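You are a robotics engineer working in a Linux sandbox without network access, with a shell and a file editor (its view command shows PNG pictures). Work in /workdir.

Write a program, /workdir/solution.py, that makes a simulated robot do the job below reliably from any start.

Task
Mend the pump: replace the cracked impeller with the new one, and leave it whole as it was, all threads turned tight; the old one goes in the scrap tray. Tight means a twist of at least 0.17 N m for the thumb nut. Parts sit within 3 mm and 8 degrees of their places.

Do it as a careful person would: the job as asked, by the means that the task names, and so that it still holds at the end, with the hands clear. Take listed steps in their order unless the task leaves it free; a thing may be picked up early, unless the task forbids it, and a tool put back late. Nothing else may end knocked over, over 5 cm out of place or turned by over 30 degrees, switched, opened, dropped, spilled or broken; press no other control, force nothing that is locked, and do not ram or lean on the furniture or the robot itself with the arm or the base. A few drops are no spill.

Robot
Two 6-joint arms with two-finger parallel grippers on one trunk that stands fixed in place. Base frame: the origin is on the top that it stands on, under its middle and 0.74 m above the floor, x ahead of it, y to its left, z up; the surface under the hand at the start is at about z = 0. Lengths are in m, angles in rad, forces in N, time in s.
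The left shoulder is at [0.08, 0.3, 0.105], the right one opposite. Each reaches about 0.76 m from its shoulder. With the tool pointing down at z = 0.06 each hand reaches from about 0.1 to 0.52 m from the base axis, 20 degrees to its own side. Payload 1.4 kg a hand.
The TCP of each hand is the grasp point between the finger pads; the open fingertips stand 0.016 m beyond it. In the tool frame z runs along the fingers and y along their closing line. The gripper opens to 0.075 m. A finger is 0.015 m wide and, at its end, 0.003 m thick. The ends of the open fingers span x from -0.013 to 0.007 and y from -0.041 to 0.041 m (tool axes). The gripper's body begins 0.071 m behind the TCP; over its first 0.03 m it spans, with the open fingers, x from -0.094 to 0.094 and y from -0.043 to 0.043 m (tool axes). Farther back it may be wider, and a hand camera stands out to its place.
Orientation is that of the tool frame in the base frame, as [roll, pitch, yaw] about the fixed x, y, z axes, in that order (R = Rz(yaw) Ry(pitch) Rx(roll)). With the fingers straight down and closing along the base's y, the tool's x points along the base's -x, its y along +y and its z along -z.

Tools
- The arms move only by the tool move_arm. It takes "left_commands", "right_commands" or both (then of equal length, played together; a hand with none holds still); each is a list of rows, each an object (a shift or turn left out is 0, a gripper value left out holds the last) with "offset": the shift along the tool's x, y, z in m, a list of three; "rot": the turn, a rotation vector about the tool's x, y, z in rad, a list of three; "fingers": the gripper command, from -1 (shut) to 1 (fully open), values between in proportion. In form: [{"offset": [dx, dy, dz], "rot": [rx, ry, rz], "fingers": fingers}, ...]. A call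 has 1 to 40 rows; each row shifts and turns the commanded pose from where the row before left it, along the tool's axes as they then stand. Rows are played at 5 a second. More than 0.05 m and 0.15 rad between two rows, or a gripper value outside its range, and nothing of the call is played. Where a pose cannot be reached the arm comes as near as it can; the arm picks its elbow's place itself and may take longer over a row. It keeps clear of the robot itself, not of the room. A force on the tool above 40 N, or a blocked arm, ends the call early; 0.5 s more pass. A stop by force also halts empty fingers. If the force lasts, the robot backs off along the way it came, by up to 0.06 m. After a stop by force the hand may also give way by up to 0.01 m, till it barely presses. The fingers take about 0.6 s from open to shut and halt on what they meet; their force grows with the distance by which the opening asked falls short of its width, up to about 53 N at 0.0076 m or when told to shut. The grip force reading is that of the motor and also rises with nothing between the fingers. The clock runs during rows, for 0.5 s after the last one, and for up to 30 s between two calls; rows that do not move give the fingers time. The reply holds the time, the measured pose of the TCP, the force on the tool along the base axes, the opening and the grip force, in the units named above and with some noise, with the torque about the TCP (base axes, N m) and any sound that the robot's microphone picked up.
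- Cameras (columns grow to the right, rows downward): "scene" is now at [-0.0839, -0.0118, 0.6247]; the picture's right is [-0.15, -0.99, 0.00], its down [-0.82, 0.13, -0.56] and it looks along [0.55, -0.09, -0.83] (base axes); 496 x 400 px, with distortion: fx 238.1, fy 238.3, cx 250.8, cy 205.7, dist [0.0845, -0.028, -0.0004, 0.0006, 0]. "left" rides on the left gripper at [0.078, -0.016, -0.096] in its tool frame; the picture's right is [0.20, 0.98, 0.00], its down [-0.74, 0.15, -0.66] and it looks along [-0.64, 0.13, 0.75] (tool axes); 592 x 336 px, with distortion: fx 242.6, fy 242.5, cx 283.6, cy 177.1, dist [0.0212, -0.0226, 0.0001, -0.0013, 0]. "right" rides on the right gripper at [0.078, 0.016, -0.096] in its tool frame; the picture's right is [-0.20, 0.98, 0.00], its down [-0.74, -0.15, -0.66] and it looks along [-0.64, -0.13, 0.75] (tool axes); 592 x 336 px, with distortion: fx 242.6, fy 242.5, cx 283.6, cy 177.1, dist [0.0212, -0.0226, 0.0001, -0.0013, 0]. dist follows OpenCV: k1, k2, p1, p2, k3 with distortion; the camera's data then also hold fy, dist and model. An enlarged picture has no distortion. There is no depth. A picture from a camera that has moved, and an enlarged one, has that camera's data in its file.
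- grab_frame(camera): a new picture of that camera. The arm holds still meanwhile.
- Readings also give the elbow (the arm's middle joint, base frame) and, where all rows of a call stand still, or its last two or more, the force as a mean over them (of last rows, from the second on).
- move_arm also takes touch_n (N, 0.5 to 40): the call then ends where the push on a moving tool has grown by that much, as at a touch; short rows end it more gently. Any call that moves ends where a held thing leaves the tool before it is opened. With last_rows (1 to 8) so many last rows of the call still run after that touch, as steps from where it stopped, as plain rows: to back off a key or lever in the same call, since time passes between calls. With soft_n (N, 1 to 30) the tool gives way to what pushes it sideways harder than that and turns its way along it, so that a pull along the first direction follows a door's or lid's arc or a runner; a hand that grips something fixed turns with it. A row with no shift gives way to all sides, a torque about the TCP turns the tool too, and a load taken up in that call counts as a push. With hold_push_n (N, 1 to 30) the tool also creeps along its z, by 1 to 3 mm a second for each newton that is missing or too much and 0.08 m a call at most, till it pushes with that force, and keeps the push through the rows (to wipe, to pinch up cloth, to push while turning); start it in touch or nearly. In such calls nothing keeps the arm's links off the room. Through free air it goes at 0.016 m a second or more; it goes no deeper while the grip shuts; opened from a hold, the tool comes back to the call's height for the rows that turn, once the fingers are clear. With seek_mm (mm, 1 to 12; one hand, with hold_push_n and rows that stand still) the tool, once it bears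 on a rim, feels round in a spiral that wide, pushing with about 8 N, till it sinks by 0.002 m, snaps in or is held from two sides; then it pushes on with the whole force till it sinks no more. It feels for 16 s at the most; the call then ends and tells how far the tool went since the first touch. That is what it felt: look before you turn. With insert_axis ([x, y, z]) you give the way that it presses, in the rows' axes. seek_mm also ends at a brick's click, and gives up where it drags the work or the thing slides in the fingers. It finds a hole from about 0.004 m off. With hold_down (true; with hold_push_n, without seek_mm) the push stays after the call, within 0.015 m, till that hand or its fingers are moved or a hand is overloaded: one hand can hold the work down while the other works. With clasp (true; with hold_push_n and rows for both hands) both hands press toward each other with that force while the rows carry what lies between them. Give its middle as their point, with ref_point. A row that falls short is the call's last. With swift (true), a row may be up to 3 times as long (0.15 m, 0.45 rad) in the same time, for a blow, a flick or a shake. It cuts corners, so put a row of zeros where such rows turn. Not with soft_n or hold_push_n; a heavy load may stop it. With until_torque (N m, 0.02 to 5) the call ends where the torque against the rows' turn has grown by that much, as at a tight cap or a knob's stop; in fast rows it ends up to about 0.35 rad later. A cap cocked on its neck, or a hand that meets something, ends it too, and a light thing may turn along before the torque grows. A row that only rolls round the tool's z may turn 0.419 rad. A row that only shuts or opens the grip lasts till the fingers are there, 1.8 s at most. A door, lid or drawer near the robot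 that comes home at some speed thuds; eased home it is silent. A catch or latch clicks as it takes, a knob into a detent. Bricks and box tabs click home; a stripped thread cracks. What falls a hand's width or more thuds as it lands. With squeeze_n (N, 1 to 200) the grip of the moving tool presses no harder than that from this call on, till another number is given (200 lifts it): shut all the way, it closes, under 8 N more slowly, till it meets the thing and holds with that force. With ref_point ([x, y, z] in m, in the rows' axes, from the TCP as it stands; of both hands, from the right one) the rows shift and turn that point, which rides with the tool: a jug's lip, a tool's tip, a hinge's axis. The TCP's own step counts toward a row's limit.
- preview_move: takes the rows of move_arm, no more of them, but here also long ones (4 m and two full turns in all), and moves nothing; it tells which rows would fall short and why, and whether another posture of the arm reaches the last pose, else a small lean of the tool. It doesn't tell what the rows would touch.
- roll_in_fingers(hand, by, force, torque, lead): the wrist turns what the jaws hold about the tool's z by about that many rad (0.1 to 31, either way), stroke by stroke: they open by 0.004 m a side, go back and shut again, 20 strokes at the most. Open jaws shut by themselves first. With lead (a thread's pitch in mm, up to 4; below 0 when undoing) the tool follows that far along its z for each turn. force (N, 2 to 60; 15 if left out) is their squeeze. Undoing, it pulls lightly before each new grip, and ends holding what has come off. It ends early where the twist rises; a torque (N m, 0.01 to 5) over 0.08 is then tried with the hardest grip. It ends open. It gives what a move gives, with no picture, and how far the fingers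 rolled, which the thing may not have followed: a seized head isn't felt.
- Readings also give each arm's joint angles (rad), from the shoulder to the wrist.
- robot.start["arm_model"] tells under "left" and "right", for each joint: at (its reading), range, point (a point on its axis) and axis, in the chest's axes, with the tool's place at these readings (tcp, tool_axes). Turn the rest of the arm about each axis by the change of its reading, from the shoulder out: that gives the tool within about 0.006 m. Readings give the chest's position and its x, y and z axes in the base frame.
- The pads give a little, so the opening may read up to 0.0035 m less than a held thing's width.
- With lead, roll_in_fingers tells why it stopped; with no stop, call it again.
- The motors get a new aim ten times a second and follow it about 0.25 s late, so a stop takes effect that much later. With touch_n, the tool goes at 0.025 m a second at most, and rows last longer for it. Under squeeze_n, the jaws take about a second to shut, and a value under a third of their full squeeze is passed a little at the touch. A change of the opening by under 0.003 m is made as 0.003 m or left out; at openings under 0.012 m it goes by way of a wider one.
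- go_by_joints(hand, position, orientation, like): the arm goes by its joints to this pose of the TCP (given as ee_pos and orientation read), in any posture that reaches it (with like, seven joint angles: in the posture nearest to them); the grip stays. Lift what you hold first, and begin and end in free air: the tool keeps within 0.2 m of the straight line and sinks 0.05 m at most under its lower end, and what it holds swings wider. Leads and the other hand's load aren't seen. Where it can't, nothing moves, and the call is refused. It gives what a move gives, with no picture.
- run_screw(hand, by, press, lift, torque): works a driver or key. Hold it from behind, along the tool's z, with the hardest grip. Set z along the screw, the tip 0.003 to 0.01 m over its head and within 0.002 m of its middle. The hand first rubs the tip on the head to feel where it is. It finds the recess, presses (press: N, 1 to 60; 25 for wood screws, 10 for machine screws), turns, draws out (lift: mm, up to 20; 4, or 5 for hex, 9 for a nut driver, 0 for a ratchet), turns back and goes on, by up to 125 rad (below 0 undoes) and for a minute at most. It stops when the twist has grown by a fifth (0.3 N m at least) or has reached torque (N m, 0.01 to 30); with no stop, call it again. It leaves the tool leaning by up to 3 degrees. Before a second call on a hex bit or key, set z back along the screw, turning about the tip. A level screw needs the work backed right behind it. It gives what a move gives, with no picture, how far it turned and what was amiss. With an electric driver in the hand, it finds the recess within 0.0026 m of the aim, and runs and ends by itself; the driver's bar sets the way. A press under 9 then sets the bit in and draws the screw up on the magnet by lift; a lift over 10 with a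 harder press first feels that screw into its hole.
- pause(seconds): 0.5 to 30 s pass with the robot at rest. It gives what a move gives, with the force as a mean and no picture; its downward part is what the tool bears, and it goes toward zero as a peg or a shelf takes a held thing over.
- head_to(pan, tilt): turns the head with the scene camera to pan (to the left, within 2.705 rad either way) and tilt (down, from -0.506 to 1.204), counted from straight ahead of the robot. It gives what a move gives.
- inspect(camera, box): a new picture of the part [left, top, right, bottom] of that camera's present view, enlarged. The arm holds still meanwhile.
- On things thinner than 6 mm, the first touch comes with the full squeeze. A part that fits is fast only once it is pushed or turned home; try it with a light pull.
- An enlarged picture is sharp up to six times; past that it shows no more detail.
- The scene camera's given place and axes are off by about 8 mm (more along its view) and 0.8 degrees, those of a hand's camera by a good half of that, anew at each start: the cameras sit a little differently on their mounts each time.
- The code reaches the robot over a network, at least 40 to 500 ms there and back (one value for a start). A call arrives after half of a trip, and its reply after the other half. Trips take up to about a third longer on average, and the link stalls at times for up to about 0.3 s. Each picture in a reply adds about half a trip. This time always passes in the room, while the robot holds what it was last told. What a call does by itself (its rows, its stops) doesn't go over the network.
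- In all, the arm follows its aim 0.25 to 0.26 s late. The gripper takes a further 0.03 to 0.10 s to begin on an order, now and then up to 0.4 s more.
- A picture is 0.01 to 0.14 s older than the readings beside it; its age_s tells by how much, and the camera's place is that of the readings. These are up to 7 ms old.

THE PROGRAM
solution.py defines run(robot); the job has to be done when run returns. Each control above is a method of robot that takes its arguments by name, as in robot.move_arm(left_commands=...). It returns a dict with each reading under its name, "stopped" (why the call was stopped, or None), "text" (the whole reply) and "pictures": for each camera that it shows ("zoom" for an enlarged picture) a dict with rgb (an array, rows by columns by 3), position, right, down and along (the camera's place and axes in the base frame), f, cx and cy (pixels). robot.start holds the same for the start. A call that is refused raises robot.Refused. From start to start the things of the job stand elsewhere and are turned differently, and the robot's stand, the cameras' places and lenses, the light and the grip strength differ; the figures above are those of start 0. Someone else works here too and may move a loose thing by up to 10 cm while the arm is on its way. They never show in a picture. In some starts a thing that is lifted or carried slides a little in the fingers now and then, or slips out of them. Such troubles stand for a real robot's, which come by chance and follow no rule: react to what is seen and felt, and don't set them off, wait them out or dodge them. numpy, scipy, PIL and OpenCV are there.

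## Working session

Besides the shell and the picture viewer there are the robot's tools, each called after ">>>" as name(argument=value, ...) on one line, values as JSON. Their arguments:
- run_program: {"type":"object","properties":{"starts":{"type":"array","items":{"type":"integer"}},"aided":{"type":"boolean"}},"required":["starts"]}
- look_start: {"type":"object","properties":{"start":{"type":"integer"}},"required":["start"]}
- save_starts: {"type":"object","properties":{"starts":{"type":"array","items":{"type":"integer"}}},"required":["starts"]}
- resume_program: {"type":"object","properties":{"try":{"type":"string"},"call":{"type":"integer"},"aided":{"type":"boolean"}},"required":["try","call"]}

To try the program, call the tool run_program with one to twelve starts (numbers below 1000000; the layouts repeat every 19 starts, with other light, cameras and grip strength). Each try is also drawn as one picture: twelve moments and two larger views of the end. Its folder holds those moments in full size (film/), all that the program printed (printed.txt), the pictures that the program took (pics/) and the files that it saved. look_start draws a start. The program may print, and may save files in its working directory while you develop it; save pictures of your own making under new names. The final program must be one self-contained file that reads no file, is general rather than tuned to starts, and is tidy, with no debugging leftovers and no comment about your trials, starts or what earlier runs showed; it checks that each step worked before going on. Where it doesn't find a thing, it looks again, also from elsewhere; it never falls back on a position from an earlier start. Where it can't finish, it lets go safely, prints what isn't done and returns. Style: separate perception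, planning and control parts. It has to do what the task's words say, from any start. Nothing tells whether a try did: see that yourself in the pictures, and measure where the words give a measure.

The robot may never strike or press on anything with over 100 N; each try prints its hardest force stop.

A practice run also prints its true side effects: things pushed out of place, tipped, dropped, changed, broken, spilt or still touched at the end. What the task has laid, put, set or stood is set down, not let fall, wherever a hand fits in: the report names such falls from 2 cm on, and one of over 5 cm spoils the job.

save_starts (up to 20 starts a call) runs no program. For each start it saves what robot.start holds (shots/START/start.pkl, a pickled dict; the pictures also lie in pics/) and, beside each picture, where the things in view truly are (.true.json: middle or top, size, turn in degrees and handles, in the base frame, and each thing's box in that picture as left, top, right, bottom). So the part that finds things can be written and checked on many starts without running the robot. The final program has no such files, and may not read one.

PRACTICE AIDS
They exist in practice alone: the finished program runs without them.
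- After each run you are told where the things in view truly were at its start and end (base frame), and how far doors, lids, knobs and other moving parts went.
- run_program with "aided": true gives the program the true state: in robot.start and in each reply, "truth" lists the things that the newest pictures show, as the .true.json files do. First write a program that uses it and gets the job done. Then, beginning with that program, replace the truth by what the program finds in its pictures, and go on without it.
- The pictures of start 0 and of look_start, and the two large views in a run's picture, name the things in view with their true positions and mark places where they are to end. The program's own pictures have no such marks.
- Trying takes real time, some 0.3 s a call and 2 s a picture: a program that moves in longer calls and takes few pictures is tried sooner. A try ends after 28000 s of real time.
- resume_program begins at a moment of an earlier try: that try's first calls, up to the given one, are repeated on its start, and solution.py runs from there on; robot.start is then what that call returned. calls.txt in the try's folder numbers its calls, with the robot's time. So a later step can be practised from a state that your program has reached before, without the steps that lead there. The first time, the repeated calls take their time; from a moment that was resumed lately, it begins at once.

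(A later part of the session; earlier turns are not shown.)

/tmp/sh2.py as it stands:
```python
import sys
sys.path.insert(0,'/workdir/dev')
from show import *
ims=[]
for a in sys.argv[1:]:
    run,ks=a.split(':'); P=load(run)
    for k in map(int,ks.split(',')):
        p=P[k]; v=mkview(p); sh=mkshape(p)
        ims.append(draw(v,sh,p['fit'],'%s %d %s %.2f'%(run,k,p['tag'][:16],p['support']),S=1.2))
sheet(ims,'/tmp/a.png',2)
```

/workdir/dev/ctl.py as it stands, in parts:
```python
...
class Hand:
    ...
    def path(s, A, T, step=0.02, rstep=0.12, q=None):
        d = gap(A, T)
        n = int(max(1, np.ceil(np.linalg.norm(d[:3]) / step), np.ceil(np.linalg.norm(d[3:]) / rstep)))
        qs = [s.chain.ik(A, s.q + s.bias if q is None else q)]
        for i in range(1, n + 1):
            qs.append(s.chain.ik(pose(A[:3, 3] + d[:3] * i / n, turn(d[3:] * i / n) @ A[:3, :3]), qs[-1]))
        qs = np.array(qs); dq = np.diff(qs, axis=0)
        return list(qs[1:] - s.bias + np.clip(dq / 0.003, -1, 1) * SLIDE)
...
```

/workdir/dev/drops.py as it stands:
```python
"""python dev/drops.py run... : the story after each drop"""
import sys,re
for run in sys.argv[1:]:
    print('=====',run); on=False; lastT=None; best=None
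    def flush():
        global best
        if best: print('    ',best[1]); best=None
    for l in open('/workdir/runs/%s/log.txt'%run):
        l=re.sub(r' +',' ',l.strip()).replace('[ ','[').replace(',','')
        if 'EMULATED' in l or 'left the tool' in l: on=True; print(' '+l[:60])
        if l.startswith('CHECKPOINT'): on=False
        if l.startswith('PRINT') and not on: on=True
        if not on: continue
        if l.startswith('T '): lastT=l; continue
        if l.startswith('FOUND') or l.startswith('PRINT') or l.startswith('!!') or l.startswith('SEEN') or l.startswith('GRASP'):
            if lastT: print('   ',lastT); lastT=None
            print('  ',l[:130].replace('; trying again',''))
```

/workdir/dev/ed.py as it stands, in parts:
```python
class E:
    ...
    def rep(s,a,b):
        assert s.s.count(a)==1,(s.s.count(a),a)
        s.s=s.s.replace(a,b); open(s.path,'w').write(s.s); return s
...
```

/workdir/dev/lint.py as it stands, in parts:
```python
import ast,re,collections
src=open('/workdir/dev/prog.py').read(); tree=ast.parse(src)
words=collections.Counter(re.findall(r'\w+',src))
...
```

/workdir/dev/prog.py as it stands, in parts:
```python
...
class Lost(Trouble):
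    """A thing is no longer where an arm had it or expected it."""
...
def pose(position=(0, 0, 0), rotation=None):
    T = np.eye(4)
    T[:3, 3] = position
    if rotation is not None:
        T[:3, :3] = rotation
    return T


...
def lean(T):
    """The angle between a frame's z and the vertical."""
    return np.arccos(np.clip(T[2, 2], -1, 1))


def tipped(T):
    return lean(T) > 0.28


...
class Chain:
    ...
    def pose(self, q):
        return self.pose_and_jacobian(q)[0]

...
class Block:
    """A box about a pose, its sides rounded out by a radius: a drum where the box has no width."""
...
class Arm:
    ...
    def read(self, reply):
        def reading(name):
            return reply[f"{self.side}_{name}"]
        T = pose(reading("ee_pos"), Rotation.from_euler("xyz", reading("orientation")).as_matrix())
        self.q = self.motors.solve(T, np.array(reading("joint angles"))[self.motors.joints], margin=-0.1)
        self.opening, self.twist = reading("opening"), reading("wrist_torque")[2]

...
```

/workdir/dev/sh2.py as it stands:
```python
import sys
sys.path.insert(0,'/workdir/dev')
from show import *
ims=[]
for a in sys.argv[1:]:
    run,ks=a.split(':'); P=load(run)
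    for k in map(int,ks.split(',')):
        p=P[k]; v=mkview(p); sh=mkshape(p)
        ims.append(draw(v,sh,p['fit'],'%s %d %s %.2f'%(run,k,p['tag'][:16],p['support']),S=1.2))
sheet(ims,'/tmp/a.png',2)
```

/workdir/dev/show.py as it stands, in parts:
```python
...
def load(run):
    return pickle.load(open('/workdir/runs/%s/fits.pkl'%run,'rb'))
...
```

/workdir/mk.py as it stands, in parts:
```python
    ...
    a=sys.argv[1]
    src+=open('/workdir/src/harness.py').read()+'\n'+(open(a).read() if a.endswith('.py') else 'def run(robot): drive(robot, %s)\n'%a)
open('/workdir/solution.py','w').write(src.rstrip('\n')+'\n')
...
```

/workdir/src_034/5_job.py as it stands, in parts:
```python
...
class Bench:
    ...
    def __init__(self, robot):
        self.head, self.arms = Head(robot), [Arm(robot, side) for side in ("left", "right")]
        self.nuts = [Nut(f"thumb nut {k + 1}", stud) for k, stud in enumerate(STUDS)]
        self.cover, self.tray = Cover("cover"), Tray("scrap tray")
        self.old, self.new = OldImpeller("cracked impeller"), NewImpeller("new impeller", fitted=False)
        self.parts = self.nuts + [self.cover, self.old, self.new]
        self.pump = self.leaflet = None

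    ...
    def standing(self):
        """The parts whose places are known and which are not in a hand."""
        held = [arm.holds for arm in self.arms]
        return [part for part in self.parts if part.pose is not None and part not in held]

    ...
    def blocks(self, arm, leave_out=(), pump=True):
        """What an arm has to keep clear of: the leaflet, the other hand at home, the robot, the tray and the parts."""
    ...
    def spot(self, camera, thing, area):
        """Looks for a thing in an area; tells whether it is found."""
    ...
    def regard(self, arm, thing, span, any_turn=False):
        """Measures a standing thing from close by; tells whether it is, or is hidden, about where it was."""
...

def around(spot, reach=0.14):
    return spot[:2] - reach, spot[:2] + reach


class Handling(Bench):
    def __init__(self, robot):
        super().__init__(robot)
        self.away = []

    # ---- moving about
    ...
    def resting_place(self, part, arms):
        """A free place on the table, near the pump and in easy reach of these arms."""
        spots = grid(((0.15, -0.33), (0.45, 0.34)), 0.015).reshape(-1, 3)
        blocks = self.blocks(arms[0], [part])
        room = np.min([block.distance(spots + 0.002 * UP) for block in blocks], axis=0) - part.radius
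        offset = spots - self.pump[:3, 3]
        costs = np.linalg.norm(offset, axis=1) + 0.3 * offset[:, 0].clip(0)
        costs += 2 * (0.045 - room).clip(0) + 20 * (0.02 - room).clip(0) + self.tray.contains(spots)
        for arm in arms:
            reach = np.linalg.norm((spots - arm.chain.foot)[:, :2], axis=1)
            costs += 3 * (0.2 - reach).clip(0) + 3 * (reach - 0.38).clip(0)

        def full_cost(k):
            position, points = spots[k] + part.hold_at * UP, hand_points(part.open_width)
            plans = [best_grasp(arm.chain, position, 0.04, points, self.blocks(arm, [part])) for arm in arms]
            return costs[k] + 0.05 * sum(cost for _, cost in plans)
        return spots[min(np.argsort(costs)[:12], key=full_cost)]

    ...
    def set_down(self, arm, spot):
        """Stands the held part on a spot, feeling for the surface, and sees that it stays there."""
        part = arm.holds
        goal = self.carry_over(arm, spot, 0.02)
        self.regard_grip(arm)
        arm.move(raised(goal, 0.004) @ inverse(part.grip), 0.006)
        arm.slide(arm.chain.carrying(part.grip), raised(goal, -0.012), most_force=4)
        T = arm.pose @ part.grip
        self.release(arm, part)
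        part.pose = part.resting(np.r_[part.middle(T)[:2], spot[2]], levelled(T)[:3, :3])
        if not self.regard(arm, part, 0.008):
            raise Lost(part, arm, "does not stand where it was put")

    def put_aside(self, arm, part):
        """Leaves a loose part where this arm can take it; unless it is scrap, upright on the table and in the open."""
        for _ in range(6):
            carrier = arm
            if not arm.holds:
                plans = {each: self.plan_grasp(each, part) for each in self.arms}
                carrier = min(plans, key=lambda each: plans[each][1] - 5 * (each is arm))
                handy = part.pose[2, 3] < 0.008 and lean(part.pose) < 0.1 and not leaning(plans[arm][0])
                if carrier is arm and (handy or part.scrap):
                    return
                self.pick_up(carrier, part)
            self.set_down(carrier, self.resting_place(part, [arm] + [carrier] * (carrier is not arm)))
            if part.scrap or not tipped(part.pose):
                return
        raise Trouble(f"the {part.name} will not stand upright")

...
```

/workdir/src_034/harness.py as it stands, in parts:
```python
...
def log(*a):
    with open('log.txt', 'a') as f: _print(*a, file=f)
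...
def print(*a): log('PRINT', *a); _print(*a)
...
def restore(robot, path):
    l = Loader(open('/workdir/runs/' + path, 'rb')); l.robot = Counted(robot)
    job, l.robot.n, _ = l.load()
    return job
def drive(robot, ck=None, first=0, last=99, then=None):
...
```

>>> run_program(starts=[97,99,103,104,105,107,108,110,113,114,115,118], aided=true)

```text
start 97: the program ran to its end; ended at 948 s after 550 calls; force stops 0; side effects: none; picture: runs/034_start97/film.png
truly, at the start (base frame, m): new impeller middle [0.173, 0.142, 0.019], turned -7.0 degrees; pump cover middle [0.33, 0.052, 0.085], turned -90.0 degrees; thumb nut middle [0.371, 0.052, 0.084], turned -90.0 degrees; thumb nut middle [0.309, 0.088, 0.084], turned -90.0 degrees; thumb nut middle [0.31, 0.016, 0.084], turned -90.0 degrees; scrap top [0.28, -0.129, 0.004], turned -96.0 degrees; scrap tray middle [0.28, -0.129, 0.014], turned -96.0 degrees; pump leaflet middle [0.605, 0.144, 0.133], turned -91.0 degrees
truly, at the end (base frame, m): pump cover middle [0.33, 0.052, 0.085], turned -89.0 degrees; thumb nut middle [0.371, 0.052, 0.084], turned 23.0 degrees; thumb nut middle [0.31, 0.088, 0.084], turned 10.0 degrees; thumb nut middle [0.309, 0.016, 0.084], turned -9.0 degrees; cracked impeller middle [0.281, -0.128, 0.023], turned 141.0 degrees; scrap top [0.28, -0.129, 0.004], turned -96.0 degrees; scrap tray middle [0.28, -0.129, 0.014], turned -96.0 degrees; pump leaflet middle [0.605, 0.144, 0.133], turned -91.0 degrees

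start 99: the program ran to its end; ended at 716 s after 428 calls; force stops 0; side effects: none; picture: runs/034_start99/film.png
truly, at the start (base frame, m): new impeller middle [0.166, 0.135, 0.019], turned 4.0 degrees; pump cover middle [0.28, 0.052, 0.085], turned -90.0 degrees; thumb nut middle [0.321, 0.052, 0.084], turned -90.0 degrees; thumb nut middle [0.259, 0.088, 0.084], turned -90.0 degrees; thumb nut middle [0.26, 0.016, 0.084], turned -90.0 degrees; scrap top [0.16, -0.083, 0.004], turned -127.0 degrees; pump leaflet middle [0.494, -0.005, 0.133], turned -78.0 degrees; scrap tray middle [0.16, -0.083, 0.014], turned -127.0 degrees
truly, at the end (base frame, m): new impeller middle [0.166, 0.135, 0.019], turned 4.0 degrees; pump cover middle [0.267, 0.308, 0.022], turned -19.0 degrees; thumb nut middle [0.163, 0.054, 0.008], turned -115.0 degrees; thumb nut middle [0.299, 0.286, 0.009], turned -39.0 degrees; thumb nut middle [0.226, 0.188, 0.008], turned 10.0 degrees; cracked impeller middle [0.28, 0.052, 0.069], turned -90.0 degrees; scrap top [0.16, -0.083, 0.004], turned -127.0 degrees; pump leaflet middle [0.494, -0.005, 0.133], turned -78.0 degrees; scrap tray middle [0.16, -0.083, 0.014], turned -127.0 degrees
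the cover slipped out of the fingers; trying again
the cover does not stand where it was put; trying again
the cover does not stand where it was put; trying again
the cover does not stand where it was put; trying again
the cover does not stand where it was put; trying again
the cover does not stand where it was put; trying again
the cover does not stand where it was put; trying again
step 4 ~~~~~~~^^^^^^^^^^^^^^^^^^^^^^^^^^^^^^^^^^^^^^^^^^^^^^^^^^^^^^^^^^^^^^^^^^^^^^^^^^^^^
  File "solution.py", line 1719, in set_down
    raise Lost(part, arm, "does not stand where it was put")
<run_path>.Lost: the cover does not stand where it was put

start 103: the program ran to its end; ended at 936 s after 549 calls; force stops 0; side effects: none; picture: runs/034_start103/film.png
truly, at the start (base frame, m): new impeller middle [0.25, 0.2, 0.019], turned 31.0 degrees; pump cover middle [0.33, 0.052, 0.085], turned -90.0 degrees; thumb nut middle [0.371, 0.052, 0.084], turned -90.0 degrees; thumb nut middle [0.309, 0.088, 0.084], turned -90.0 degrees; thumb nut middle [0.31, 0.016, 0.084], turned -90.0 degrees; scrap top [0.309, -0.185, 0.004], turned -105.0 degrees; scrap tray middle [0.309, -0.185, 0.014], turned -105.0 degrees; pump leaflet middle [0.521, -0.073, 0.133], turned -96.0 degrees
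truly, at the end (base frame, m): pump cover middle [0.331, 0.052, 0.085], turned -90.0 degrees; thumb nut middle [0.371, 0.052, 0.084], turned 39.0 degrees; thumb nut middle [0.31, 0.088, 0.084], turned 4.0 degrees; thumb nut middle [0.31, 0.016, 0.084], turned 2.0 degrees; cracked impeller middle [0.309, -0.186, 0.023], turned 134.0 degrees; scrap top [0.309, -0.185, 0.004], turned -105.0 degrees; scrap tray middle [0.309, -0.185, 0.014], turned -105.0 degrees; pump leaflet middle [0.521, -0.073, 0.133], turned -96.0 degrees

start 104: the program ran to its end; ended at 856 s after 531 calls; force stops 0; side effects: none; picture: runs/034_start104/film.png
truly, at the start (base frame, m): new impeller middle [0.359, 0.207, 0.019], turned 80.0 degrees; pump cover middle [0.28, 0.052, 0.085], turned -90.0 degrees; thumb nut middle [0.321, 0.052, 0.084], turned -90.0 degrees; thumb nut middle [0.259, 0.088, 0.084], turned -90.0 degrees; thumb nut middle [0.26, 0.016, 0.084], turned -90.0 degrees; scrap top [0.144, -0.093, 0.004], turned -101.0 degrees; pump leaflet middle [0.568, 0.093, 0.133], turned -88.0 degrees; scrap tray middle [0.144, -0.093, 0.014], turned -101.0 degrees
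truly, at the end (base frame, m): new impeller middle [0.28, 0.052, 0.069], turned 90.0 degrees; pump cover middle [0.28, 0.052, 0.085], turned -90.0 degrees; thumb nut middle [0.321, 0.052, 0.084], turned 14.0 degrees; thumb nut middle [0.26, 0.088, 0.084], turned 21.0 degrees; thumb nut middle [0.26, 0.016, 0.084], turned 24.0 degrees; cracked impeller middle [0.145, -0.095, 0.023], turned -120.0 degrees; scrap top [0.144, -0.093, 0.004], turned -101.0 degrees; pump leaflet middle [0.568, 0.093, 0.133], turned -88.0 degrees; scrap tray middle [0.144, -0.093, 0.014], turned -101.0 degrees

start 105: the program ran to its end; ended at 921 s after 549 calls; force stops 0; side effects: none; picture: runs/034_start105/film.png
truly, at the start (base frame, m): new impeller middle [0.287, 0.192, 0.019], turned 144.0 degrees; pump cover middle [0.33, 0.052, 0.085], turned -90.0 degrees; thumb nut middle [0.371, 0.052, 0.084], turned -90.0 degrees; thumb nut middle [0.309, 0.088, 0.084], turned -90.0 degrees; thumb nut middle [0.31, 0.016, 0.084], turned -90.0 degrees; scrap top [0.23, -0.159, 0.004], turned -67.0 degrees; pump leaflet middle [0.523, 0.147, 0.133], turned -94.0 degrees; scrap tray middle [0.23, -0.159, 0.014], turned -67.0 degrees
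truly, at the end (base frame, m): pump cover middle [0.33, 0.051, 0.085], turned -90.0 degrees; thumb nut middle [0.371, 0.052, 0.084], turned 7.0 degrees; thumb nut middle [0.31, 0.088, 0.084], turned 12.0 degrees; thumb nut middle [0.31, 0.016, 0.084], turned -8.0 degrees; cracked impeller middle [0.233, -0.158, 0.023], turned -161.0 degrees; scrap top [0.23, -0.159, 0.004], turned -67.0 degrees; pump leaflet middle [0.523, 0.147, 0.133], turned -94.0 degrees; scrap tray middle [0.23, -0.159, 0.014], turned -67.0 degrees

start 107: the program ran to its end; ended at 1115 s after 634 calls; force stops 0; side effects: none; picture: runs/034_start107/film.png
truly, at the start (base frame, m): new impeller middle [0.232, 0.062, 0.019], turned 178.0 degrees; pump cover middle [0.23, -0.098, 0.085], turned -90.0 degrees; thumb nut middle [0.271, -0.098, 0.084], turned -90.0 degrees; thumb nut middle [0.209, -0.062, 0.084], turned -90.0 degrees; thumb nut middle [0.21, -0.134, 0.084], turned -90.0 degrees; scrap top [0.259, -0.335, 0.004], turned -74.0 degrees; scrap tray middle [0.259, -0.335, 0.014], turned -74.0 degrees; pump leaflet middle [0.468, -0.198, 0.133], turned -98.0 degrees
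truly, at the end (base frame, m): pump cover middle [0.23, -0.098, 0.085], turned -89.0 degrees; thumb nut middle [0.271, -0.098, 0.084], turned 12.0 degrees; thumb nut middle [0.21, -0.062, 0.084], turned -76.0 degrees; thumb nut middle [0.21, -0.134, 0.084], turned 13.0 degrees; cracked impeller middle [0.257, -0.335, 0.023], turned -149.0 degrees; scrap top [0.259, -0.335, 0.004], turned -74.0 degrees; scrap tray middle [0.259, -0.335, 0.014], turned -74.0 degrees; pump leaflet middle [0.468, -0.198, 0.133], turned -98.0 degrees
the thumb nut 2 slipped out of the fingers; trying again

start 108: the program ran to its end; ended at 1098 s after 583 calls; force stops 0; side effects: none; picture: runs/034_start108/film.png
truly, at the start (base frame, m): new impeller middle [0.197, 0.198, 0.019], turned -48.0 degrees; pump cover middle [0.33, -0.048, 0.085], turned -90.0 degrees; thumb nut middle [0.371, -0.048, 0.084], turned -90.0 degrees; thumb nut middle [0.309, -0.012, 0.084], turned -90.0 degrees; thumb nut middle [0.31, -0.084, 0.084], turned -90.0 degrees; scrap top [0.305, -0.292, 0.004], turned -118.0 degrees; scrap tray middle [0.305, -0.292, 0.014], turned -118.0 degrees; pump leaflet middle [0.561, -0.084, 0.133], turned -100.0 degrees
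truly, at the end (base frame, m): pump cover middle [0.33, -0.047, 0.085], turned -90.0 degrees; thumb nut middle [0.371, -0.048, 0.084], turned 12.0 degrees; thumb nut middle [0.31, -0.012, 0.084], turned 22.0 degrees; thumb nut middle [0.31, -0.084, 0.084], turned 31.0 degrees; cracked impeller middle [0.304, -0.293, 0.023], turned -66.0 degrees; scrap top [0.305, -0.292, 0.004], turned -118.0 degrees; scrap tray middle [0.305, -0.292, 0.014], turned -118.0 degrees; pump leaflet middle [0.561, -0.084, 0.133], turned -100.0 degrees
the new impeller is no longer where it stood; trying again

start 110: the program ran to its end; ended at 1002 s after 542 calls; force stops 0; side effects: none; picture: runs/034_start110/film.png
truly, at the start (base frame, m): new impeller middle [0.218, 0.215, 0.019], turned -125.0 degrees; pump cover middle [0.23, 0.052, 0.085], turned -90.0 degrees; thumb nut middle [0.271, 0.052, 0.084], turned -90.0 degrees; thumb nut middle [0.209, 0.088, 0.084], turned -90.0 degrees; thumb nut middle [0.21, 0.016, 0.084], turned -90.0 degrees; scrap top [0.164, -0.137, 0.004], turned -65.0 degrees; scrap tray middle [0.164, -0.137, 0.014], turned -65.0 degrees; pump leaflet middle [0.446, -0.077, 0.133], turned -101.0 degrees
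truly, at the end (base frame, m): pump cover middle [0.23, 0.051, 0.085], turned -90.0 degrees; thumb nut middle [0.271, 0.052, 0.084], turned 8.0 degrees; thumb nut middle [0.21, 0.088, 0.084], turned -1.0 degrees; thumb nut middle [0.21, 0.016, 0.084], turned 3.0 degrees; cracked impeller middle [0.166, -0.137, 0.023], turned -119.0 degrees; scrap top [0.164, -0.138, 0.004], turned -65.0 degrees; scrap tray middle [0.164, -0.138, 0.014], turned -65.0 degrees; pump leaflet middle [0.446, -0.077, 0.133], turned -101.0 degrees

start 113: the program ran to its end; ended at 1058 s after 551 calls; force stops 0; side effects: none; picture: runs/034_start113/film.png
truly, at the start (base frame, m): new impeller middle [0.206, 0.244, 0.019], turned -118.0 degrees; pump cover middle [0.33, 0.052, 0.085], turned -90.0 degrees; thumb nut middle [0.371, 0.052, 0.084], turned -90.0 degrees; thumb nut middle [0.309, 0.088, 0.084], turned -90.0 degrees; thumb nut middle [0.31, 0.016, 0.084], turned -90.0 degrees; scrap top [0.29, -0.127, 0.004], turned -117.0 degrees; pump leaflet middle [0.515, 0.11, 0.133], turned -88.0 degrees; scrap tray middle [0.29, -0.127, 0.014], turned -117.0 degrees
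truly, at the end (base frame, m): pump cover middle [0.33, 0.052, 0.085], turned -89.0 degrees; thumb nut middle [0.371, 0.052, 0.084], turned -110.0 degrees; thumb nut middle [0.31, 0.088, 0.084], turned 23.0 degrees; thumb nut middle [0.31, 0.016, 0.084], turned 27.0 degrees; cracked impeller middle [0.289, -0.126, 0.023], turned 0.0 degrees; scrap top [0.29, -0.127, 0.004], turned -117.0 degrees; pump leaflet middle [0.515, 0.11, 0.133], turned -88.0 degrees; scrap tray middle [0.29, -0.127, 0.014], turned -117.0 degrees

start 114: the program ran to its end; ended at 951 s after 567 calls; force stops 0; side effects: none; picture: runs/034_start114/film.png
truly, at the start (base frame, m): new impeller middle [0.19, 0.096, 0.019], turned 63.0 degrees; pump cover middle [0.33, -0.048, 0.085], turned -90.0 degrees; thumb nut middle [0.371, -0.048, 0.084], turned -90.0 degrees; thumb nut middle [0.309, -0.012, 0.084], turned -90.0 degrees; thumb nut middle [0.31, -0.084, 0.084], turned -90.0 degrees; scrap top [0.282, -0.261, 0.004], turned -67.0 degrees; scrap tray middle [0.282, -0.261, 0.014], turned -67.0 degrees; pump leaflet middle [0.601, -0.173, 0.133], turned -90.0 degrees
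truly, at the end (base frame, m): pump cover middle [0.33, -0.048, 0.085], turned -89.0 degrees; thumb nut middle [0.371, -0.048, 0.084], turned 8.0 degrees; thumb nut middle [0.309, -0.012, 0.084], turned -3.0 degrees; thumb nut middle [0.31, -0.084, 0.084], turned 7.0 degrees; cracked impeller middle [0.282, -0.261, 0.023], turned -58.0 degrees; scrap top [0.282, -0.261, 0.004], turned -67.0 degrees; scrap tray middle [0.282, -0.261, 0.014], turned -67.0 degrees; pump leaflet middle [0.601, -0.173, 0.133], turned -90.0 degrees

start 115: the program ran to its end; ended at 1056 s after 551 calls; force stops 0; side effects: none; picture: runs/034_start115/film.png
truly, at the start (base frame, m): new impeller middle [0.302, 0.117, 0.019], turned -180.0 degrees; pump cover middle [0.28, -0.048, 0.085], turned -90.0 degrees; thumb nut middle [0.321, -0.048, 0.084], turned -90.0 degrees; thumb nut middle [0.259, -0.012, 0.084], turned -90.0 degrees; thumb nut middle [0.26, -0.084, 0.084], turned -90.0 degrees; scrap top [0.192, -0.225, 0.004], turned -115.0 degrees; scrap tray middle [0.192, -0.225, 0.014], turned -115.0 degrees; pump leaflet middle [0.554, -0.077, 0.133], turned -98.0 degrees
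truly, at the end (base frame, m): pump cover middle [0.279, -0.048, 0.085], turned -90.0 degrees; thumb nut middle [0.321, -0.048, 0.084], turned 8.0 degrees; thumb nut middle [0.26, -0.012, 0.084], turned 8.0 degrees; thumb nut middle [0.26, -0.084, 0.084], turned 17.0 degrees; cracked impeller middle [0.193, -0.225, 0.023], turned -175.0 degrees; scrap top [0.192, -0.225, 0.004], turned -115.0 degrees; scrap tray middle [0.192, -0.225, 0.014], turned -115.0 degrees; pump leaflet middle [0.554, -0.077, 0.133], turned -98.0 degrees

start 118: the program ran to its end; ended at 901 s after 544 calls; force stops 0; side effects: none; picture: runs/034_start118/film.png
truly, at the start (base frame, m): new impeller middle [0.166, 0.135, 0.019], turned 4.0 degrees; pump cover middle [0.28, 0.052, 0.085], turned -90.0 degrees; thumb nut middle [0.321, 0.052, 0.084], turned -90.0 degrees; thumb nut middle [0.259, 0.088, 0.084], turned -90.0 degrees; thumb nut middle [0.26, 0.016, 0.084], turned -90.0 degrees; scrap top [0.16, -0.083, 0.004], turned -127.0 degrees; pump leaflet middle [0.494, -0.005, 0.133], turned -78.0 degrees; scrap tray middle [0.16, -0.083, 0.014], turned -127.0 degrees
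truly, at the end (base frame, m): pump cover middle [0.279, 0.051, 0.085], turned -90.0 degrees; thumb nut middle [0.321, 0.052, 0.084], turned 7.0 degrees; thumb nut middle [0.26, 0.088, 0.084], turned -4.0 degrees; thumb nut middle [0.26, 0.016, 0.084], turned 36.0 degrees; cracked impeller middle [0.158, -0.083, 0.023], turned -117.0 degrees; scrap top [0.16, -0.083, 0.004], turned -127.0 degrees; pump leaflet middle [0.494, -0.005, 0.133], turned -78.0 degrees; scrap tray middle [0.16, -0.083, 0.014], turned -127.0 degrees
```

```bash
cd /workdir; python dev/drops.py 034_start99 | cut -c1-130 | grep -v "missed" | head -70
```

```text
===== 034_start99
 !! 204 move_arm stopped in row 7 (left hand): the held thing
   !! 204 move_arm stopped in row 7 (left hand): the held thing left the tool; the commanded pose is now the measured one stopped 
    T thumb nut (0.227 0.188 0.008) 9.0 0
   PRINT the cover slipped out of the fingers
    T cracked impeller (0.28 0.052 0.069) -90.0 0
   FOUND head 66 0.95 [284.6 190.2 15.4] lean 10 to 89
   SEEN l True 67 0.18 [289.7 192.0 9.5] lean 9 to 88
   SEEN l True 72 0.10 [290.4 193.1 8.0] lean 9 to 94
   GRASP l True 0.0253 [290.3 193.4 30.4] lean 180 to -137
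    T thumb nut (0.293 0.282 0.009) -50.0 11
   SEEN l False 79 0.23 [255.5 315.0 0.0] lean 0 to -8
   PRINT the cover does not stand where it was put
   FOUND head 89 0.90 [256.1 312.2 13.5] lean 11 to 148
   SEEN l True 90 0.28 [257.6 317.6 9.4] lean 10 to 151
   SEEN l True 95 0.10 [258.0 317.3 9.2] lean 10 to 151
    T thumb nut (0.292 0.281 0.009) -51.0 12
   GRASP l True 0.0253 [254.0 317.2 32.7] lean 179 to -127
    T thumb nut (0.293 0.282 0.009) -49.0 11
   SEEN l False 102 0.38 [252.0 313.1 0.0] lean 0 to -135
   PRINT the cover does not stand where it was put
   FOUND head 112 0.86 [254.2 309.7 13.3] lean 11 to 148
   SEEN l True 113 0.26 [255.5 315.8 9.8] lean 10 to 152
   SEEN l True 118 0.15 [255.7 314.9 8.9] lean 10 to 150
    T thumb nut (0.293 0.283 0.009) -49.0 11
   GRASP l True 0.0253 [251.9 315.7 32.0] lean 179 to -145
    T pump cover (0.254 0.305 0.022) -10.0 11
   SEEN l False 125 0.32 [250.7 313.4 0.0] lean 0 to -154
   PRINT the cover does not stand where it was put
   FOUND head 136 0.85 [251.7 309.5 13.1] lean 10 to 157
   SEEN l True 138 0.24 [253.1 314.2 9.1] lean 10 to 159
   SEEN l True 143 0.13 [253.4 314.1 8.6] lean 10 to 159
    T pump cover (0.253 0.304 0.022) -11.0 11
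   GRASP l True 0.0253 [250.3 314.1 32.1] lean 180 to -131
    T thumb nut (0.294 0.284 0.009) -49.0 12
   SEEN l False 150 0.07 [270.9 314.8 0.0] lean 0 to 3
   PRINT the cover does not stand where it was put
   FOUND head 160 0.94 [269.4 314.0 14.0] lean 12 to 130
   SEEN l True 161 0.32 [270.6 318.7 10.5] lean 12 to 133
   SEEN l True 166 0.07 [270.9 318.1 9.9] lean 12 to 133
    T thumb nut (0.294 0.283 0.009) -51.0 13
   GRASP l True 0.0257 [265.8 317.9 35.9] lean 179 to -128
    T thumb nut (0.294 0.283 0.009) -50.0 12
   SEEN l False 173 0.24 [268.7 313.6 0.0] lean 0 to -83
   PRINT the cover does not stand where it was put
   FOUND head 183 0.95 [266.7 313.4 13.8] lean 12 to 143
   SEEN l True 184 0.24 [267.5 318.2 9.9] lean 11 to 146
   SEEN l True 189 0.07 [267.9 317.6 9.4] lean 11 to 146
    T thumb nut (0.3 0.285 0.008) -39.0 0
   GRASP l True 0.0253 [264.1 318.6 33.7] lean 179 to -140
    T thumb nut (0.298 0.286 0.009) -38.0 12
   SEEN l False 196 0.09 [270.8 313.2 0.0] lean 0 to -31
   PRINT the cover does not stand where it was put
   FOUND head 206 0.95 [267.4 312.7 13.7] lean 12 to 140
   SEEN l True 207 0.33 [269.1 317.4 10.3] lean 11 to 144
   SEEN l True 212 0.86 [269.4 317.1 9.4] lean 11 to 144
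    T thumb nut (0.298 0.286 0.009) -40.0 13
   GRASP l True 0.0255 [266.0 317.2 34.0] lean 179 to -134
    T thumb nut (0.299 0.286 0.009) -39.0 12
   SEEN l False 216 0.16 [268.8 313.2 0.0] lean 0 to -80
```

```bash
cd /workdir && awk '/=== STEP 4/{f=1} f' runs/034_start99/log.txt | grep -v "^   fit\|corrected" | sed -n '9,50p' | sed 's/lag \[[^]]*\]//' | cut -c1-170; grep "T thumb nut" runs/034_start99/log.txt | awk '$6+0<0.02 || $7+0<0.02' | head -12; python dev/sh2.py 034_start99:66,67,79,89
```

```text
192 339 l slide<draw_out<take_off_cover [281.8 61.8 99.6] [-0.4 0.2] roll 0.01  f [-0.5, 1.3, -4.5] mz 0.0 w 0.0252 part [281.8 61.8 76.1]
      T pump cover (0.28, 0.052, 0.091) -90.0 0
193 340 l slide<draw_out<take_off_cover [281.9 62.2 102.2] [-0.3 0.4] roll 0.00  f [-0.2, 0.1, -4.3] mz -0.02 w 0.0252 part [281.9 62.2 78.7]
      T pump cover (0.28, 0.052, 0.094) -90.0 0
194 342 l slide<draw_out<take_off_cover [281.9 61.7 105.1] [-0.3 0.3] roll 0.01  f [-0.3, 1.4, -5.2] mz 0.01 w 0.0252 part [282.0 61.7 81.6]
      T pump cover (0.279, 0.052, 0.095) -90.0 0
195 343 l slide<draw_out<take_off_cover [281.5 62.4 106.7] [-0.4 0.4] roll 0.00  f [0.4, 0.3, -4.7] mz 0.01 w 0.0252 part [281.5 62.5 83.2]
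      T pump cover (0.279, 0.052, 0.097) -90.0 0
196 344 l slide<draw_out<take_off_cover [281.5 62.0 108.7] [-0.3 0.4] roll 0.01  f [-0.4, 1.0, -4.0] mz -0.01 w 0.0252 part [281.5 62.0 85.2]
      T pump cover (0.279, 0.052, 0.099) -90.0 0
197 345 l slide<draw_out<take_off_cover [281.8 62.4 110.1] [-0.3 0.4] roll 0.00  f [-0.9, 0.9, -4.3] mz 0.01 w 0.0252 part [281.8 62.4 86.6]
      T pump cover (0.279, 0.052, 0.101) -90.0 0
198 346 l slide<draw_out<take_off_cover [281.5 62.2 112.0] [-0.5 0.4] roll 0.01  f [-0.5, 0.7, -4.8] mz -0.03 w 0.0252 part [281.5 62.2 88.5]
      T pump cover (0.28, 0.052, 0.105) -90.0 0
199 348 l slide<draw_out<take_off_cover [282.3 61.7 116.0] [-0.2 0.2] roll 0.00  f [-0.8, 1.5, -4.4] mz -0.01 w 0.0252 part [282.3 61.7 92.5]
200 349 l slide<draw_out<take_off_cover [282.5 61.7 116.0] [-0.2 0.2] roll 0.00  f [-0.9, 0.1, -4.5] mz 0.0 w 0.0252 part [282.5 61.7 92.5]
      T pump cover (0.279, 0.052, 0.109) -90.0 0
201 350 l slide<draw_out<take_off_cover [281.5 62.2 120.1] [-0.3 0.4] roll 0.00  f [-0.3, 1.3, -3.3] mz 0.01 w 0.0252 part [281.5 62.2 96.6]
202 351 l relax<slide<draw_out [281.8 61.9 119.8] [-0.2 0.3] roll 0.01  f [-0.8, 0.8, -3.3] mz -0.03 w 0.0252 part [281.8 61.9 96.3]
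      T pump cover (0.28, 0.051, 0.108) -90.0 0
      T pump cover (0.287, 0.168, 0.043) -95.0 42
      T thumb nut (0.294, 0.281, 0.008) -52.0 0
!! 204 move_arm stopped in row 7 (left hand): the held thing left the tool; the commanded pose is now the measured one stopped in row 7 (left hand): the held thing left t
      T pump cover (0.289, 0.186, 0.021) -106.0 9
      T thumb nut (0.227, 0.188, 0.008) 9.0 0
205 356 l travel<travel<carry_over [267.6 197.6 131.3] [0.5 0.0] roll 0.00  f [0.1, 0.9, -0.7] mz 0.02 w 0.0
PRINT the cover slipped out of the fingers; trying again
206 357 l let_go<free_hands<<module> [267.5 197.5 131.3] [0.5 0.0] roll 0.00  f [0.0, -0.7, -0.5] mz 0.02 w 0.034
207 358 l move<free_hands<<module> [267.0 197.7 153.6] [-0.1 -0.1] roll 0.00  f [-0.6, -0.8, -1.0] mz 0.03 w 0.034
209 362 l travel<travel<on_its_axis [282.8 61.7 141.6] [0.1 -0.1] roll -0.00  f [0.1, 0.0, 1.3] mz 0.03 w 0.075
      T cracked impeller (0.28, 0.052, 0.069) -90.0 0
   missed left 42 0.50 
220 385 l travel<travel<go_home [396.6 295.7 122.9] [-0.2 -0.4] roll 0.03  f [0.3, -0.7, 0.5] mz -0.02 w 0.075
FOUND head 66 0.95 [284.6 190.2 15.4] lean 10 to 89
224 393 l travel<travel<approach [285.4 192.7 78.5] [0.3 0.2] roll 1.90  f [0.0, 0.9, 1.9] mz 0.01 w 0.0461
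SEEN l True 67 0.18 [289.7 192.0 9.5] lean 9 to 88
227 400 l travel<travel<approach [289.0 192.9 58.5] [0.1 -0.5] roll -1.14  f [0.8, -0.8, 0.5] mz 0.04 w 0.0461
SEEN l True 72 0.10 [290.4 193.1 8.0] lean 9 to 94
229 404 l move<grip<pick_up [290.0 195.6 52.0] [-0.1 0.1] roll -1.14  f [1.3, 0.1, 0.3] mz -0.03 w 0.0461
230 405 l move<grip<pick_up [290.7 194.0 30.5] [-0.1 -0.0] roll -1.14  f [0.1, 0.3, 0.2] mz -0.02 w 0.0461
231 407 l shut<close_on<close_on [290.3 193.4 30.4] [-0.0 -0.0] roll -1.14  f [-0.2, 0.6, 0.1] mz 0.0 w 0.0253
GRASP l True 0.0253 [290.3 193.4 30.4] lean 180 to -137
      T thumb nut (0.321, 0.052, 0.084) -90.0 0
      T thumb nut (0.259, 0.088, 0.084) -90.0 0
      T thumb nut (0.26, 0.016, 0.084) -90.0 0
      T thumb nut (0.259, 0.016, 0.084) -90.0 0
      T thumb nut (0.321, 0.052, 0.086) -125.0 0
      T thumb nut (0.321, 0.052, 0.086) -124.0 0
      T thumb nut (0.321, 0.052, 0.087) -28.0 0
      T thumb nut (0.321, 0.052, 0.088) -159.0 0
      T thumb nut (0.321, 0.052, 0.089) -63.0 0
      T thumb nut (0.164, 0.053, 0.028) -115.0 0
      T thumb nut (0.163, 0.054, 0.012) -115.0 0
      T thumb nut (0.163, 0.054, 0.008) -115.0 0
```

View /tmp/a.png

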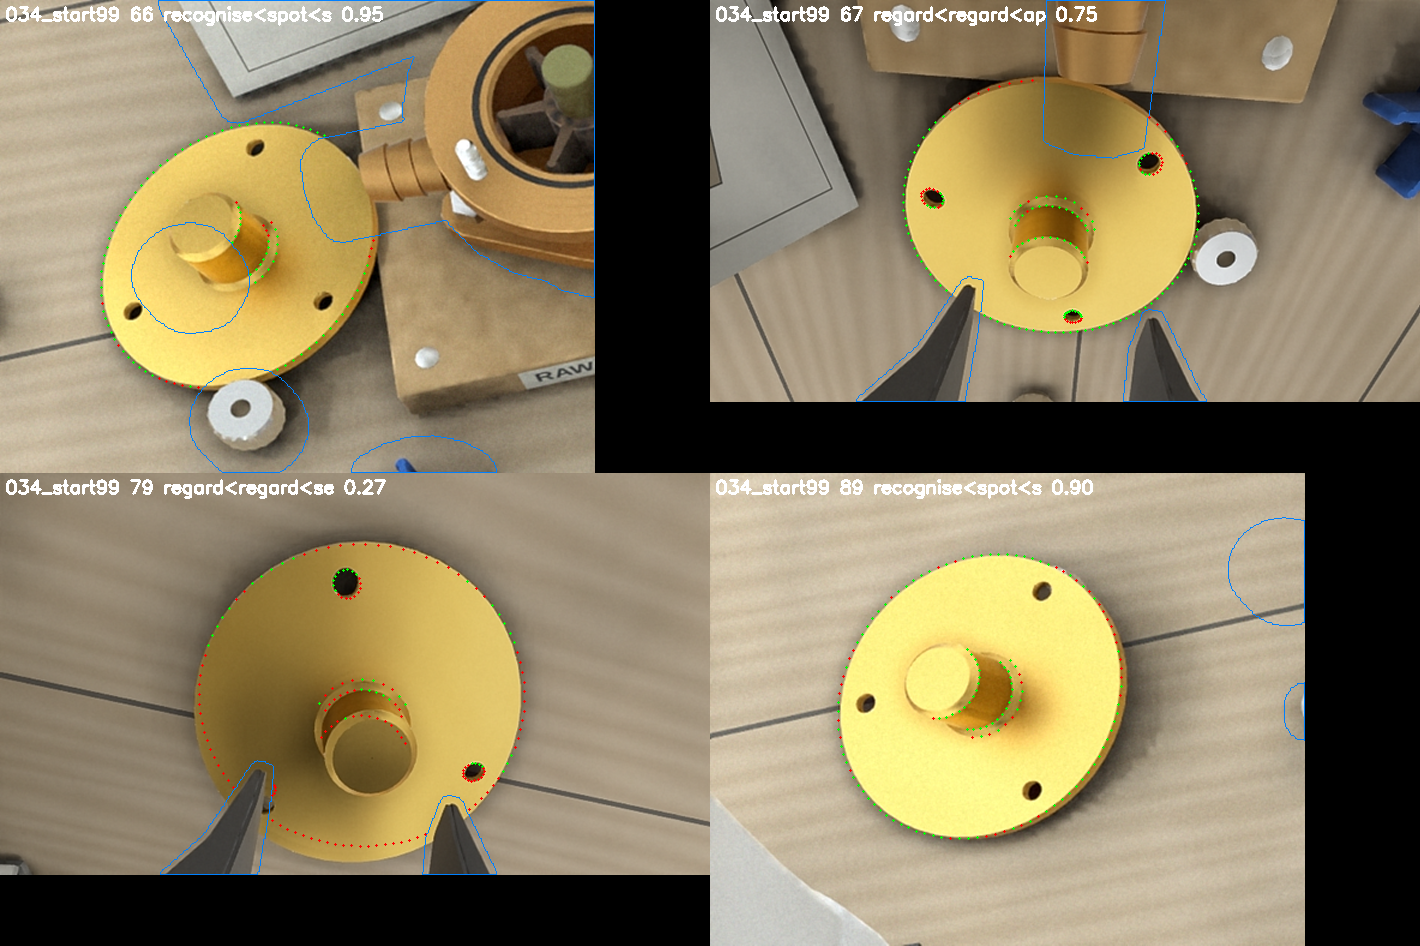

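```bash
cd /workdir && cat > /tmp/e.py <<'E'
import sys; sys.path.insert(0,'/workdir/dev')
from ed import E
p=E('src/5_job.py')
p.rep('''        super().__init__(robot)
        self.away = []
''','''        super().__init__(robot)
        self.away, self.uneven = [], []  # the arm that is not at home; blocks where a part did not come to lie flat
''')
p.rep('''def around(spot, reach=0.14):
    return spot[:2] - reach, spot[:2] + reach
''','''def around(spot, reach=0.14):
    return spot[:2] - reach, spot[:2] + reach


def flat_on_table(T):
    return T[2, 3] < 0.008 and lean(T) < 0.1
''')
p.rep('''        blocks = self.blocks(arms[0], [part])
''','''        blocks = self.blocks(arms[0], [part]) + self.uneven
''')
p.rep('''        if not self.regard(arm, part, 0.008):
            raise Lost(part, arm, "does not stand where it was put")
''','''        there = self.regard(arm, part, 0.008)
        if not tipped(T) and not (there and flat_on_table(part.pose)):
            self.uneven.append(Block.standing(pose(spot), 0.016, radius=part.radius))
        if not there:
            raise Lost(part, arm, "does not stand where it was put")
''')
p.rep("handy = part.pose[2, 3] < 0.008 and lean(part.pose) < 0.1 and not","handy = flat_on_table(part.pose) and not")
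p.rep("if part.scrap or not tipped(part.pose):","if part.scrap or flat_on_table(part.pose):")
E
python /tmp/e.py; python mk.py; python dev/lint.py; python - <<'E'
import re,glob,numpy as np
# measured heights and leans of upright, loose parts in the hand's regards
z=[];l=[]
for f in glob.glob('/workdir/runs/03[134]_*/log.txt'):
    for m in re.finditer(r'SEEN \w True \d+ \S+ \[\S+ \S+ (\S+)\] lean (\d+)',open(f).read()):
        if int(m[2])<8: z.append(float(m[1])); l.append(int(m[2]))
z=np.array(z); l=np.array(l); print(len(z),np.percentile(z,[0,1,50,99,100]),np.sort(z)[-12:],np.bincount(l))
E
python dev/tight.py 2>&1 | tail -14 | cut -c1-150
```

```text
once: ['__add__']
2073 lines; >120: 0 >130: 0 max 120
524 [-6.4000e+00 -3.9000e+00  5.0000e-02  7.5662e+01  1.0040e+02] [ 18.   20.8  21.9  22.5  74.8  75.2  75.8  76.1  76.6  76.7  98.7 100.4] [364 153   6   0   1]
```

```bash
cd /workdir && grep -h "SEEN . True" runs/034_*/log.txt | awk '{gsub(/[][]/,""); if ($10<8) print $8}' | sort -n | awk '{a[NR]=$1} END{print NR, a[1], a[2], a[int(NR/2)], a[NR-4],a[NR-3],a[NR-2],a[NR-1],a[NR]}'; head -20 dev/tight.py | cut -c1-200; python dev/tight.py 034 2>&1 | tail -14 | cut -c1-170
```

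```text
190 -3.6 -3.3 -0.0 5.1 7.3 7.5 7.6 8.5
import sys,re
for run in sys.argv[1:]:
    L=open('/workdir/runs/%s/log.txt'%run).read().split('\n'); step=''; out={}
    for l in L:
        if l.startswith('==='): step=l[9:]
        if 'tighten thumb' in step:
            o=out.setdefault(step,[])
            if 'turn_tight' in l: o.append(float(re.search(r'mz (\S+)',l).group(1)))
            if 'gauge<tighten' in l: o.append('sup %s z %s'%(l.split()[3],re.search(r'at \[.* (.*?)\] by',l).group(1)))
    for k,o in out.items(): print(run[4:],k[-5:],len(o),' '.join(str(x) for x in o[-11:]))
Traceback (most recent call last):
  File "/workdir/dev/tight.py", line 3, in <module>
    L=open('/workdir/runs/%s/log.txt'%run).read().split('\n'); step=''; out={}
      ~~~~^^^^^^^^^^^^^^^^^^^^^^^^^^^^^^^^
FileNotFoundError: [Errno 2] No such file or directory: '/workdir/runs/034/log.txt'
```

```bash
cd /workdir && grep -B4 "SEEN . True .* [5-9]\.[0-9]\] lean [0-7] " runs/034_*/log.txt | grep "SEEN\|regard<regard" | cut -c6-170 | tail -12; python dev/tight.py $(cd runs; ls -d 034_*) | cut -c1-130
```

```text
034_start104/log.txt-   fit 47 regard<regard<set_down 0.94 173 at [140.5 -82.0 7.5] by [-0.2 0.0 3.5] [-0.3 0.2 -0.3] 0.2s
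034_start104/log.txt:SEEN l True 47 0.94 [140.5 -82.0 7.5] lean 0 to 61
034_start105/log.txt-   fit 47 regard<regard<set_down 0.93 164 at [234.6 -149.8 8.5] by [0.1 0.1 4.5] [-0.3 -0.1 -0.2] 0.2s
034_start105/log.txt:SEEN l True 47 0.93 [234.6 -149.8 8.5] lean 0 to 101
034_start113/log.txt-   fit 47 regard<regard<set_down 0.87 179 at [290.8 -127.2 5.1] by [-1.5 -0.5 1.1] [-0.5 0.3 -0.1] 0.6s
034_start113/log.txt:SEEN l True 47 0.87 [290.8 -127.2 5.1] lean 1 to 58
034_start118/log.txt-   fit 47 regard<regard<set_down 0.93 168 at [151.5 -79.2 7.3] by [-0.6 0.4 3.3] [-0.1 0.2 -0.3] 0.2s
034_start118/log.txt:SEEN l True 47 0.93 [151.5 -79.2 7.3] lean 0 to 24
034_start97/log.txt-   fit 47 regard<regard<set_down 0.92 179 at [281.6 -126.5 7.6] by [0.9 0.9 3.6] [-0.5 0.2 0.2] 0.5s
034_start97/log.txt:SEEN l True 47 0.92 [281.6 -126.5 7.6] lean 1 to 65
start103 nut 3 9 0.25 0.19 0.13 0.2 0.22 0.39 0.4 sup 0.77 z -0.0 sup 0.74 z 75.7
start103 nut 2 11 0.08 0.04 0.06 0.05 0.04 0.12 0.27 0.32 0.39 sup 0.72 z 1.3 sup 0.65 z 75.6
start103 nut 1 14 0.06 0.11 0.03 0.17 0.21 0.23 0.29 0.31 0.35 sup 0.75 z -0.9 sup 0.46 z 75.7
start104 nut 3 13 0.05 0.07 0.05 0.15 0.15 0.24 0.25 0.41 0.42 sup 0.74 z 0.4 sup 0.69 z 75.9
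start104 nut 2 4 0.28 0.34 sup 0.79 z 0.2 sup 0.77 z 76.1
start104 nut 1 21 0.04 0.05 0.03 0.14 0.16 0.21 0.25 0.32 0.37 sup 0.75 z 0.6 sup 0.69 z 76.3
start105 nut 3 5 0.29 0.32 0.39 sup 0.82 z -0.6 sup 0.73 z 76.5
start105 nut 2 14 0.08 0.03 0.06 0.04 0.08 0.2 0.25 0.35 0.35 sup 0.69 z 0.1 sup 0.61 z 76.2
start105 nut 1 21 0.01 0.04 0.03 0.12 0.24 0.23 0.3 0.3 0.35 sup 0.69 z -0.2 sup 0.57 z 76.5
start107 nut 3 30 0.06 0.04 0.14 0.2 0.17 0.17 0.26 0.3 0.37 sup 0.77 z -1.1 sup 0.50 z 76.0
start107 nut 2 17 0.09 0.18 0.24 0.31 0.27 0.17 0.15 0.31 0.41 sup 0.74 z 0.6 sup 0.59 z 75.9
start107 nut 1 18 0.08 0.02 0.07 0.03 0.08 0.07 0.1 0.29 0.35 sup 0.72 z -0.0 sup 0.52 z 75.6
start108 nut 3 32 0.06 0.03 0.05 0.02 0.05 0.2 0.2 0.29 0.38 sup 0.67 z 0.2 sup 0.75 z 75.3
start108 nut 2 11 0.05 0.05 0.13 0.24 0.18 0.15 0.19 0.27 0.34 sup 0.77 z -0.3 sup 0.68 z 75.6
start108 nut 1 28 0.05 0.03 0.07 0.06 0.16 0.23 0.2 0.3 0.36 sup 0.62 z -0.4 sup 0.66 z 75.9
start110 nut 3 20 0.07 0.06 0.04 0.14 0.19 0.23 0.3 0.29 0.42 sup 0.74 z 1.1 sup 0.71 z 75.9
start110 nut 2 9 0.25 0.26 0.14 0.22 0.26 0.37 0.45 sup 0.68 z 0.4 sup 0.79 z 75.8
start110 nut 1 7 0.16 0.18 0.26 0.3 0.36 sup 0.69 z 0.1 sup 0.71 z 76.2
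start113 nut 3 4 0.32 0.37 sup 0.71 z -0.4 sup 0.64 z 76.2
start113 nut 2 17 0.0 0.05 0.04 0.16 0.16 0.21 0.26 0.32 0.37 sup 0.51 z 0.3 sup 0.62 z 75.8
start113 nut 1 28 0.04 0.07 0.14 0.21 0.24 0.27 0.4 0.32 0.37 sup 0.63 z -0.6 sup 0.69 z 76.0
start114 nut 3 27 0.01 0.04 0.17 0.12 0.16 0.24 0.28 0.29 0.37 sup 0.69 z -0.1 sup 0.72 z 75.5
start114 nut 2 12 0.14 0.17 0.18 0.21 0.2 0.26 0.28 0.28 0.35 sup 0.70 z 0.7 sup 0.61 z 75.9
start114 nut 1 20 0.06 0.07 0.08 0.04 0.09 0.2 0.32 0.32 0.35 sup 0.75 z 0.2 sup 0.65 z 75.6
start115 nut 3 24 0.05 0.02 0.02 0.06 0.07 0.13 0.23 0.29 0.4 sup 0.68 z -0.2 sup 0.69 z 75.5
start115 nut 2 12 0.06 0.09 0.04 0.07 0.1 0.17 0.23 0.31 0.37 sup 0.72 z 0.3 sup 0.55 z 75.7
start115 nut 1 23 0.08 0.02 0.08 0.08 0.22 0.27 0.26 0.35 0.37 sup 0.71 z -0.1 sup 0.57 z 75.7
start118 nut 3 6 0.2 0.24 0.36 0.4 sup 0.75 z -0.6 sup 0.69 z 76.2
start118 nut 2 12 0.07 0.03 0.04 0.01 0.11 0.25 0.31 0.31 0.44 sup 0.72 z 0.7 sup 0.69 z 75.9
start118 nut 1 19 0.06 0.05 0.06 0.06 0.16 0.2 0.22 0.29 0.35 sup 0.76 z -0.0 sup 0.56 z 76.3
start97 nut 3 5 0.31 0.33 0.48 sup 0.87 z 0.1 sup 0.76 z 76.0
start97 nut 2 12 0.02 0.02 0.06 0.07 0.09 0.22 0.28 0.32 0.43 sup 0.73 z 1.0 sup 0.63 z 75.7
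start97 nut 1 9 0.11 0.12 0.16 0.26 0.29 0.27 0.34 sup 0.61 z 0.3 sup 0.70 z 75.9
```

```bash
cd /workdir && python - <<'E'
import sys; sys.path.insert(0,'/workdir/dev')
from ed import E
E('src/harness.py').rep("    job, l.robot.n, _ = l.load()\n","    job, l.robot.n, _ = l.load(); job.__dict__.setdefault('uneven', [])\n")
E
grep CHECKPOINT runs/034_start99/log.txt; python mk.py "ck='034_start99/ck_3.pkl', first=4"
```

```text
CHECKPOINT 0 call 20
CHECKPOINT 1 call 74
CHECKPOINT 2 call 128
CHECKPOINT 3 call 184
```

>>> resume_program(try="034_start99", call=184, aided=true)

```text
start 99: the program ran to its end; ended at 913 s after 354 calls; force stops 0; side effects: none; picture: runs/035_start99/film.png
truly, at the start (base frame, m): new impeller middle [0.166, 0.135, 0.019], turned 4.0 degrees; pump cover middle [0.28, 0.052, 0.085], turned -90.0 degrees; thumb nut middle [0.321, 0.052, 0.084], turned -90.0 degrees; thumb nut middle [0.259, 0.088, 0.084], turned -90.0 degrees; thumb nut middle [0.26, 0.016, 0.084], turned -90.0 degrees; scrap top [0.16, -0.083, 0.004], turned -127.0 degrees; pump leaflet middle [0.494, -0.005, 0.133], turned -78.0 degrees; scrap tray middle [0.16, -0.083, 0.014], turned -127.0 degrees
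truly, at the end (base frame, m): pump cover middle [0.28, 0.052, 0.085], turned 29.0 degrees; thumb nut middle [0.321, 0.052, 0.084], turned 14.0 degrees; thumb nut middle [0.26, 0.088, 0.084], turned 13.0 degrees; thumb nut middle [0.259, 0.016, 0.084], turned 8.0 degrees; cracked impeller middle [0.161, -0.082, 0.023], turned -117.0 degrees; scrap top [0.16, -0.083, 0.004], turned -127.0 degrees; pump leaflet middle [0.494, -0.005, 0.133], turned -78.0 degrees; scrap tray middle [0.16, -0.083, 0.014], turned -127.0 degrees
the cover slipped out of the fingers; trying again
```

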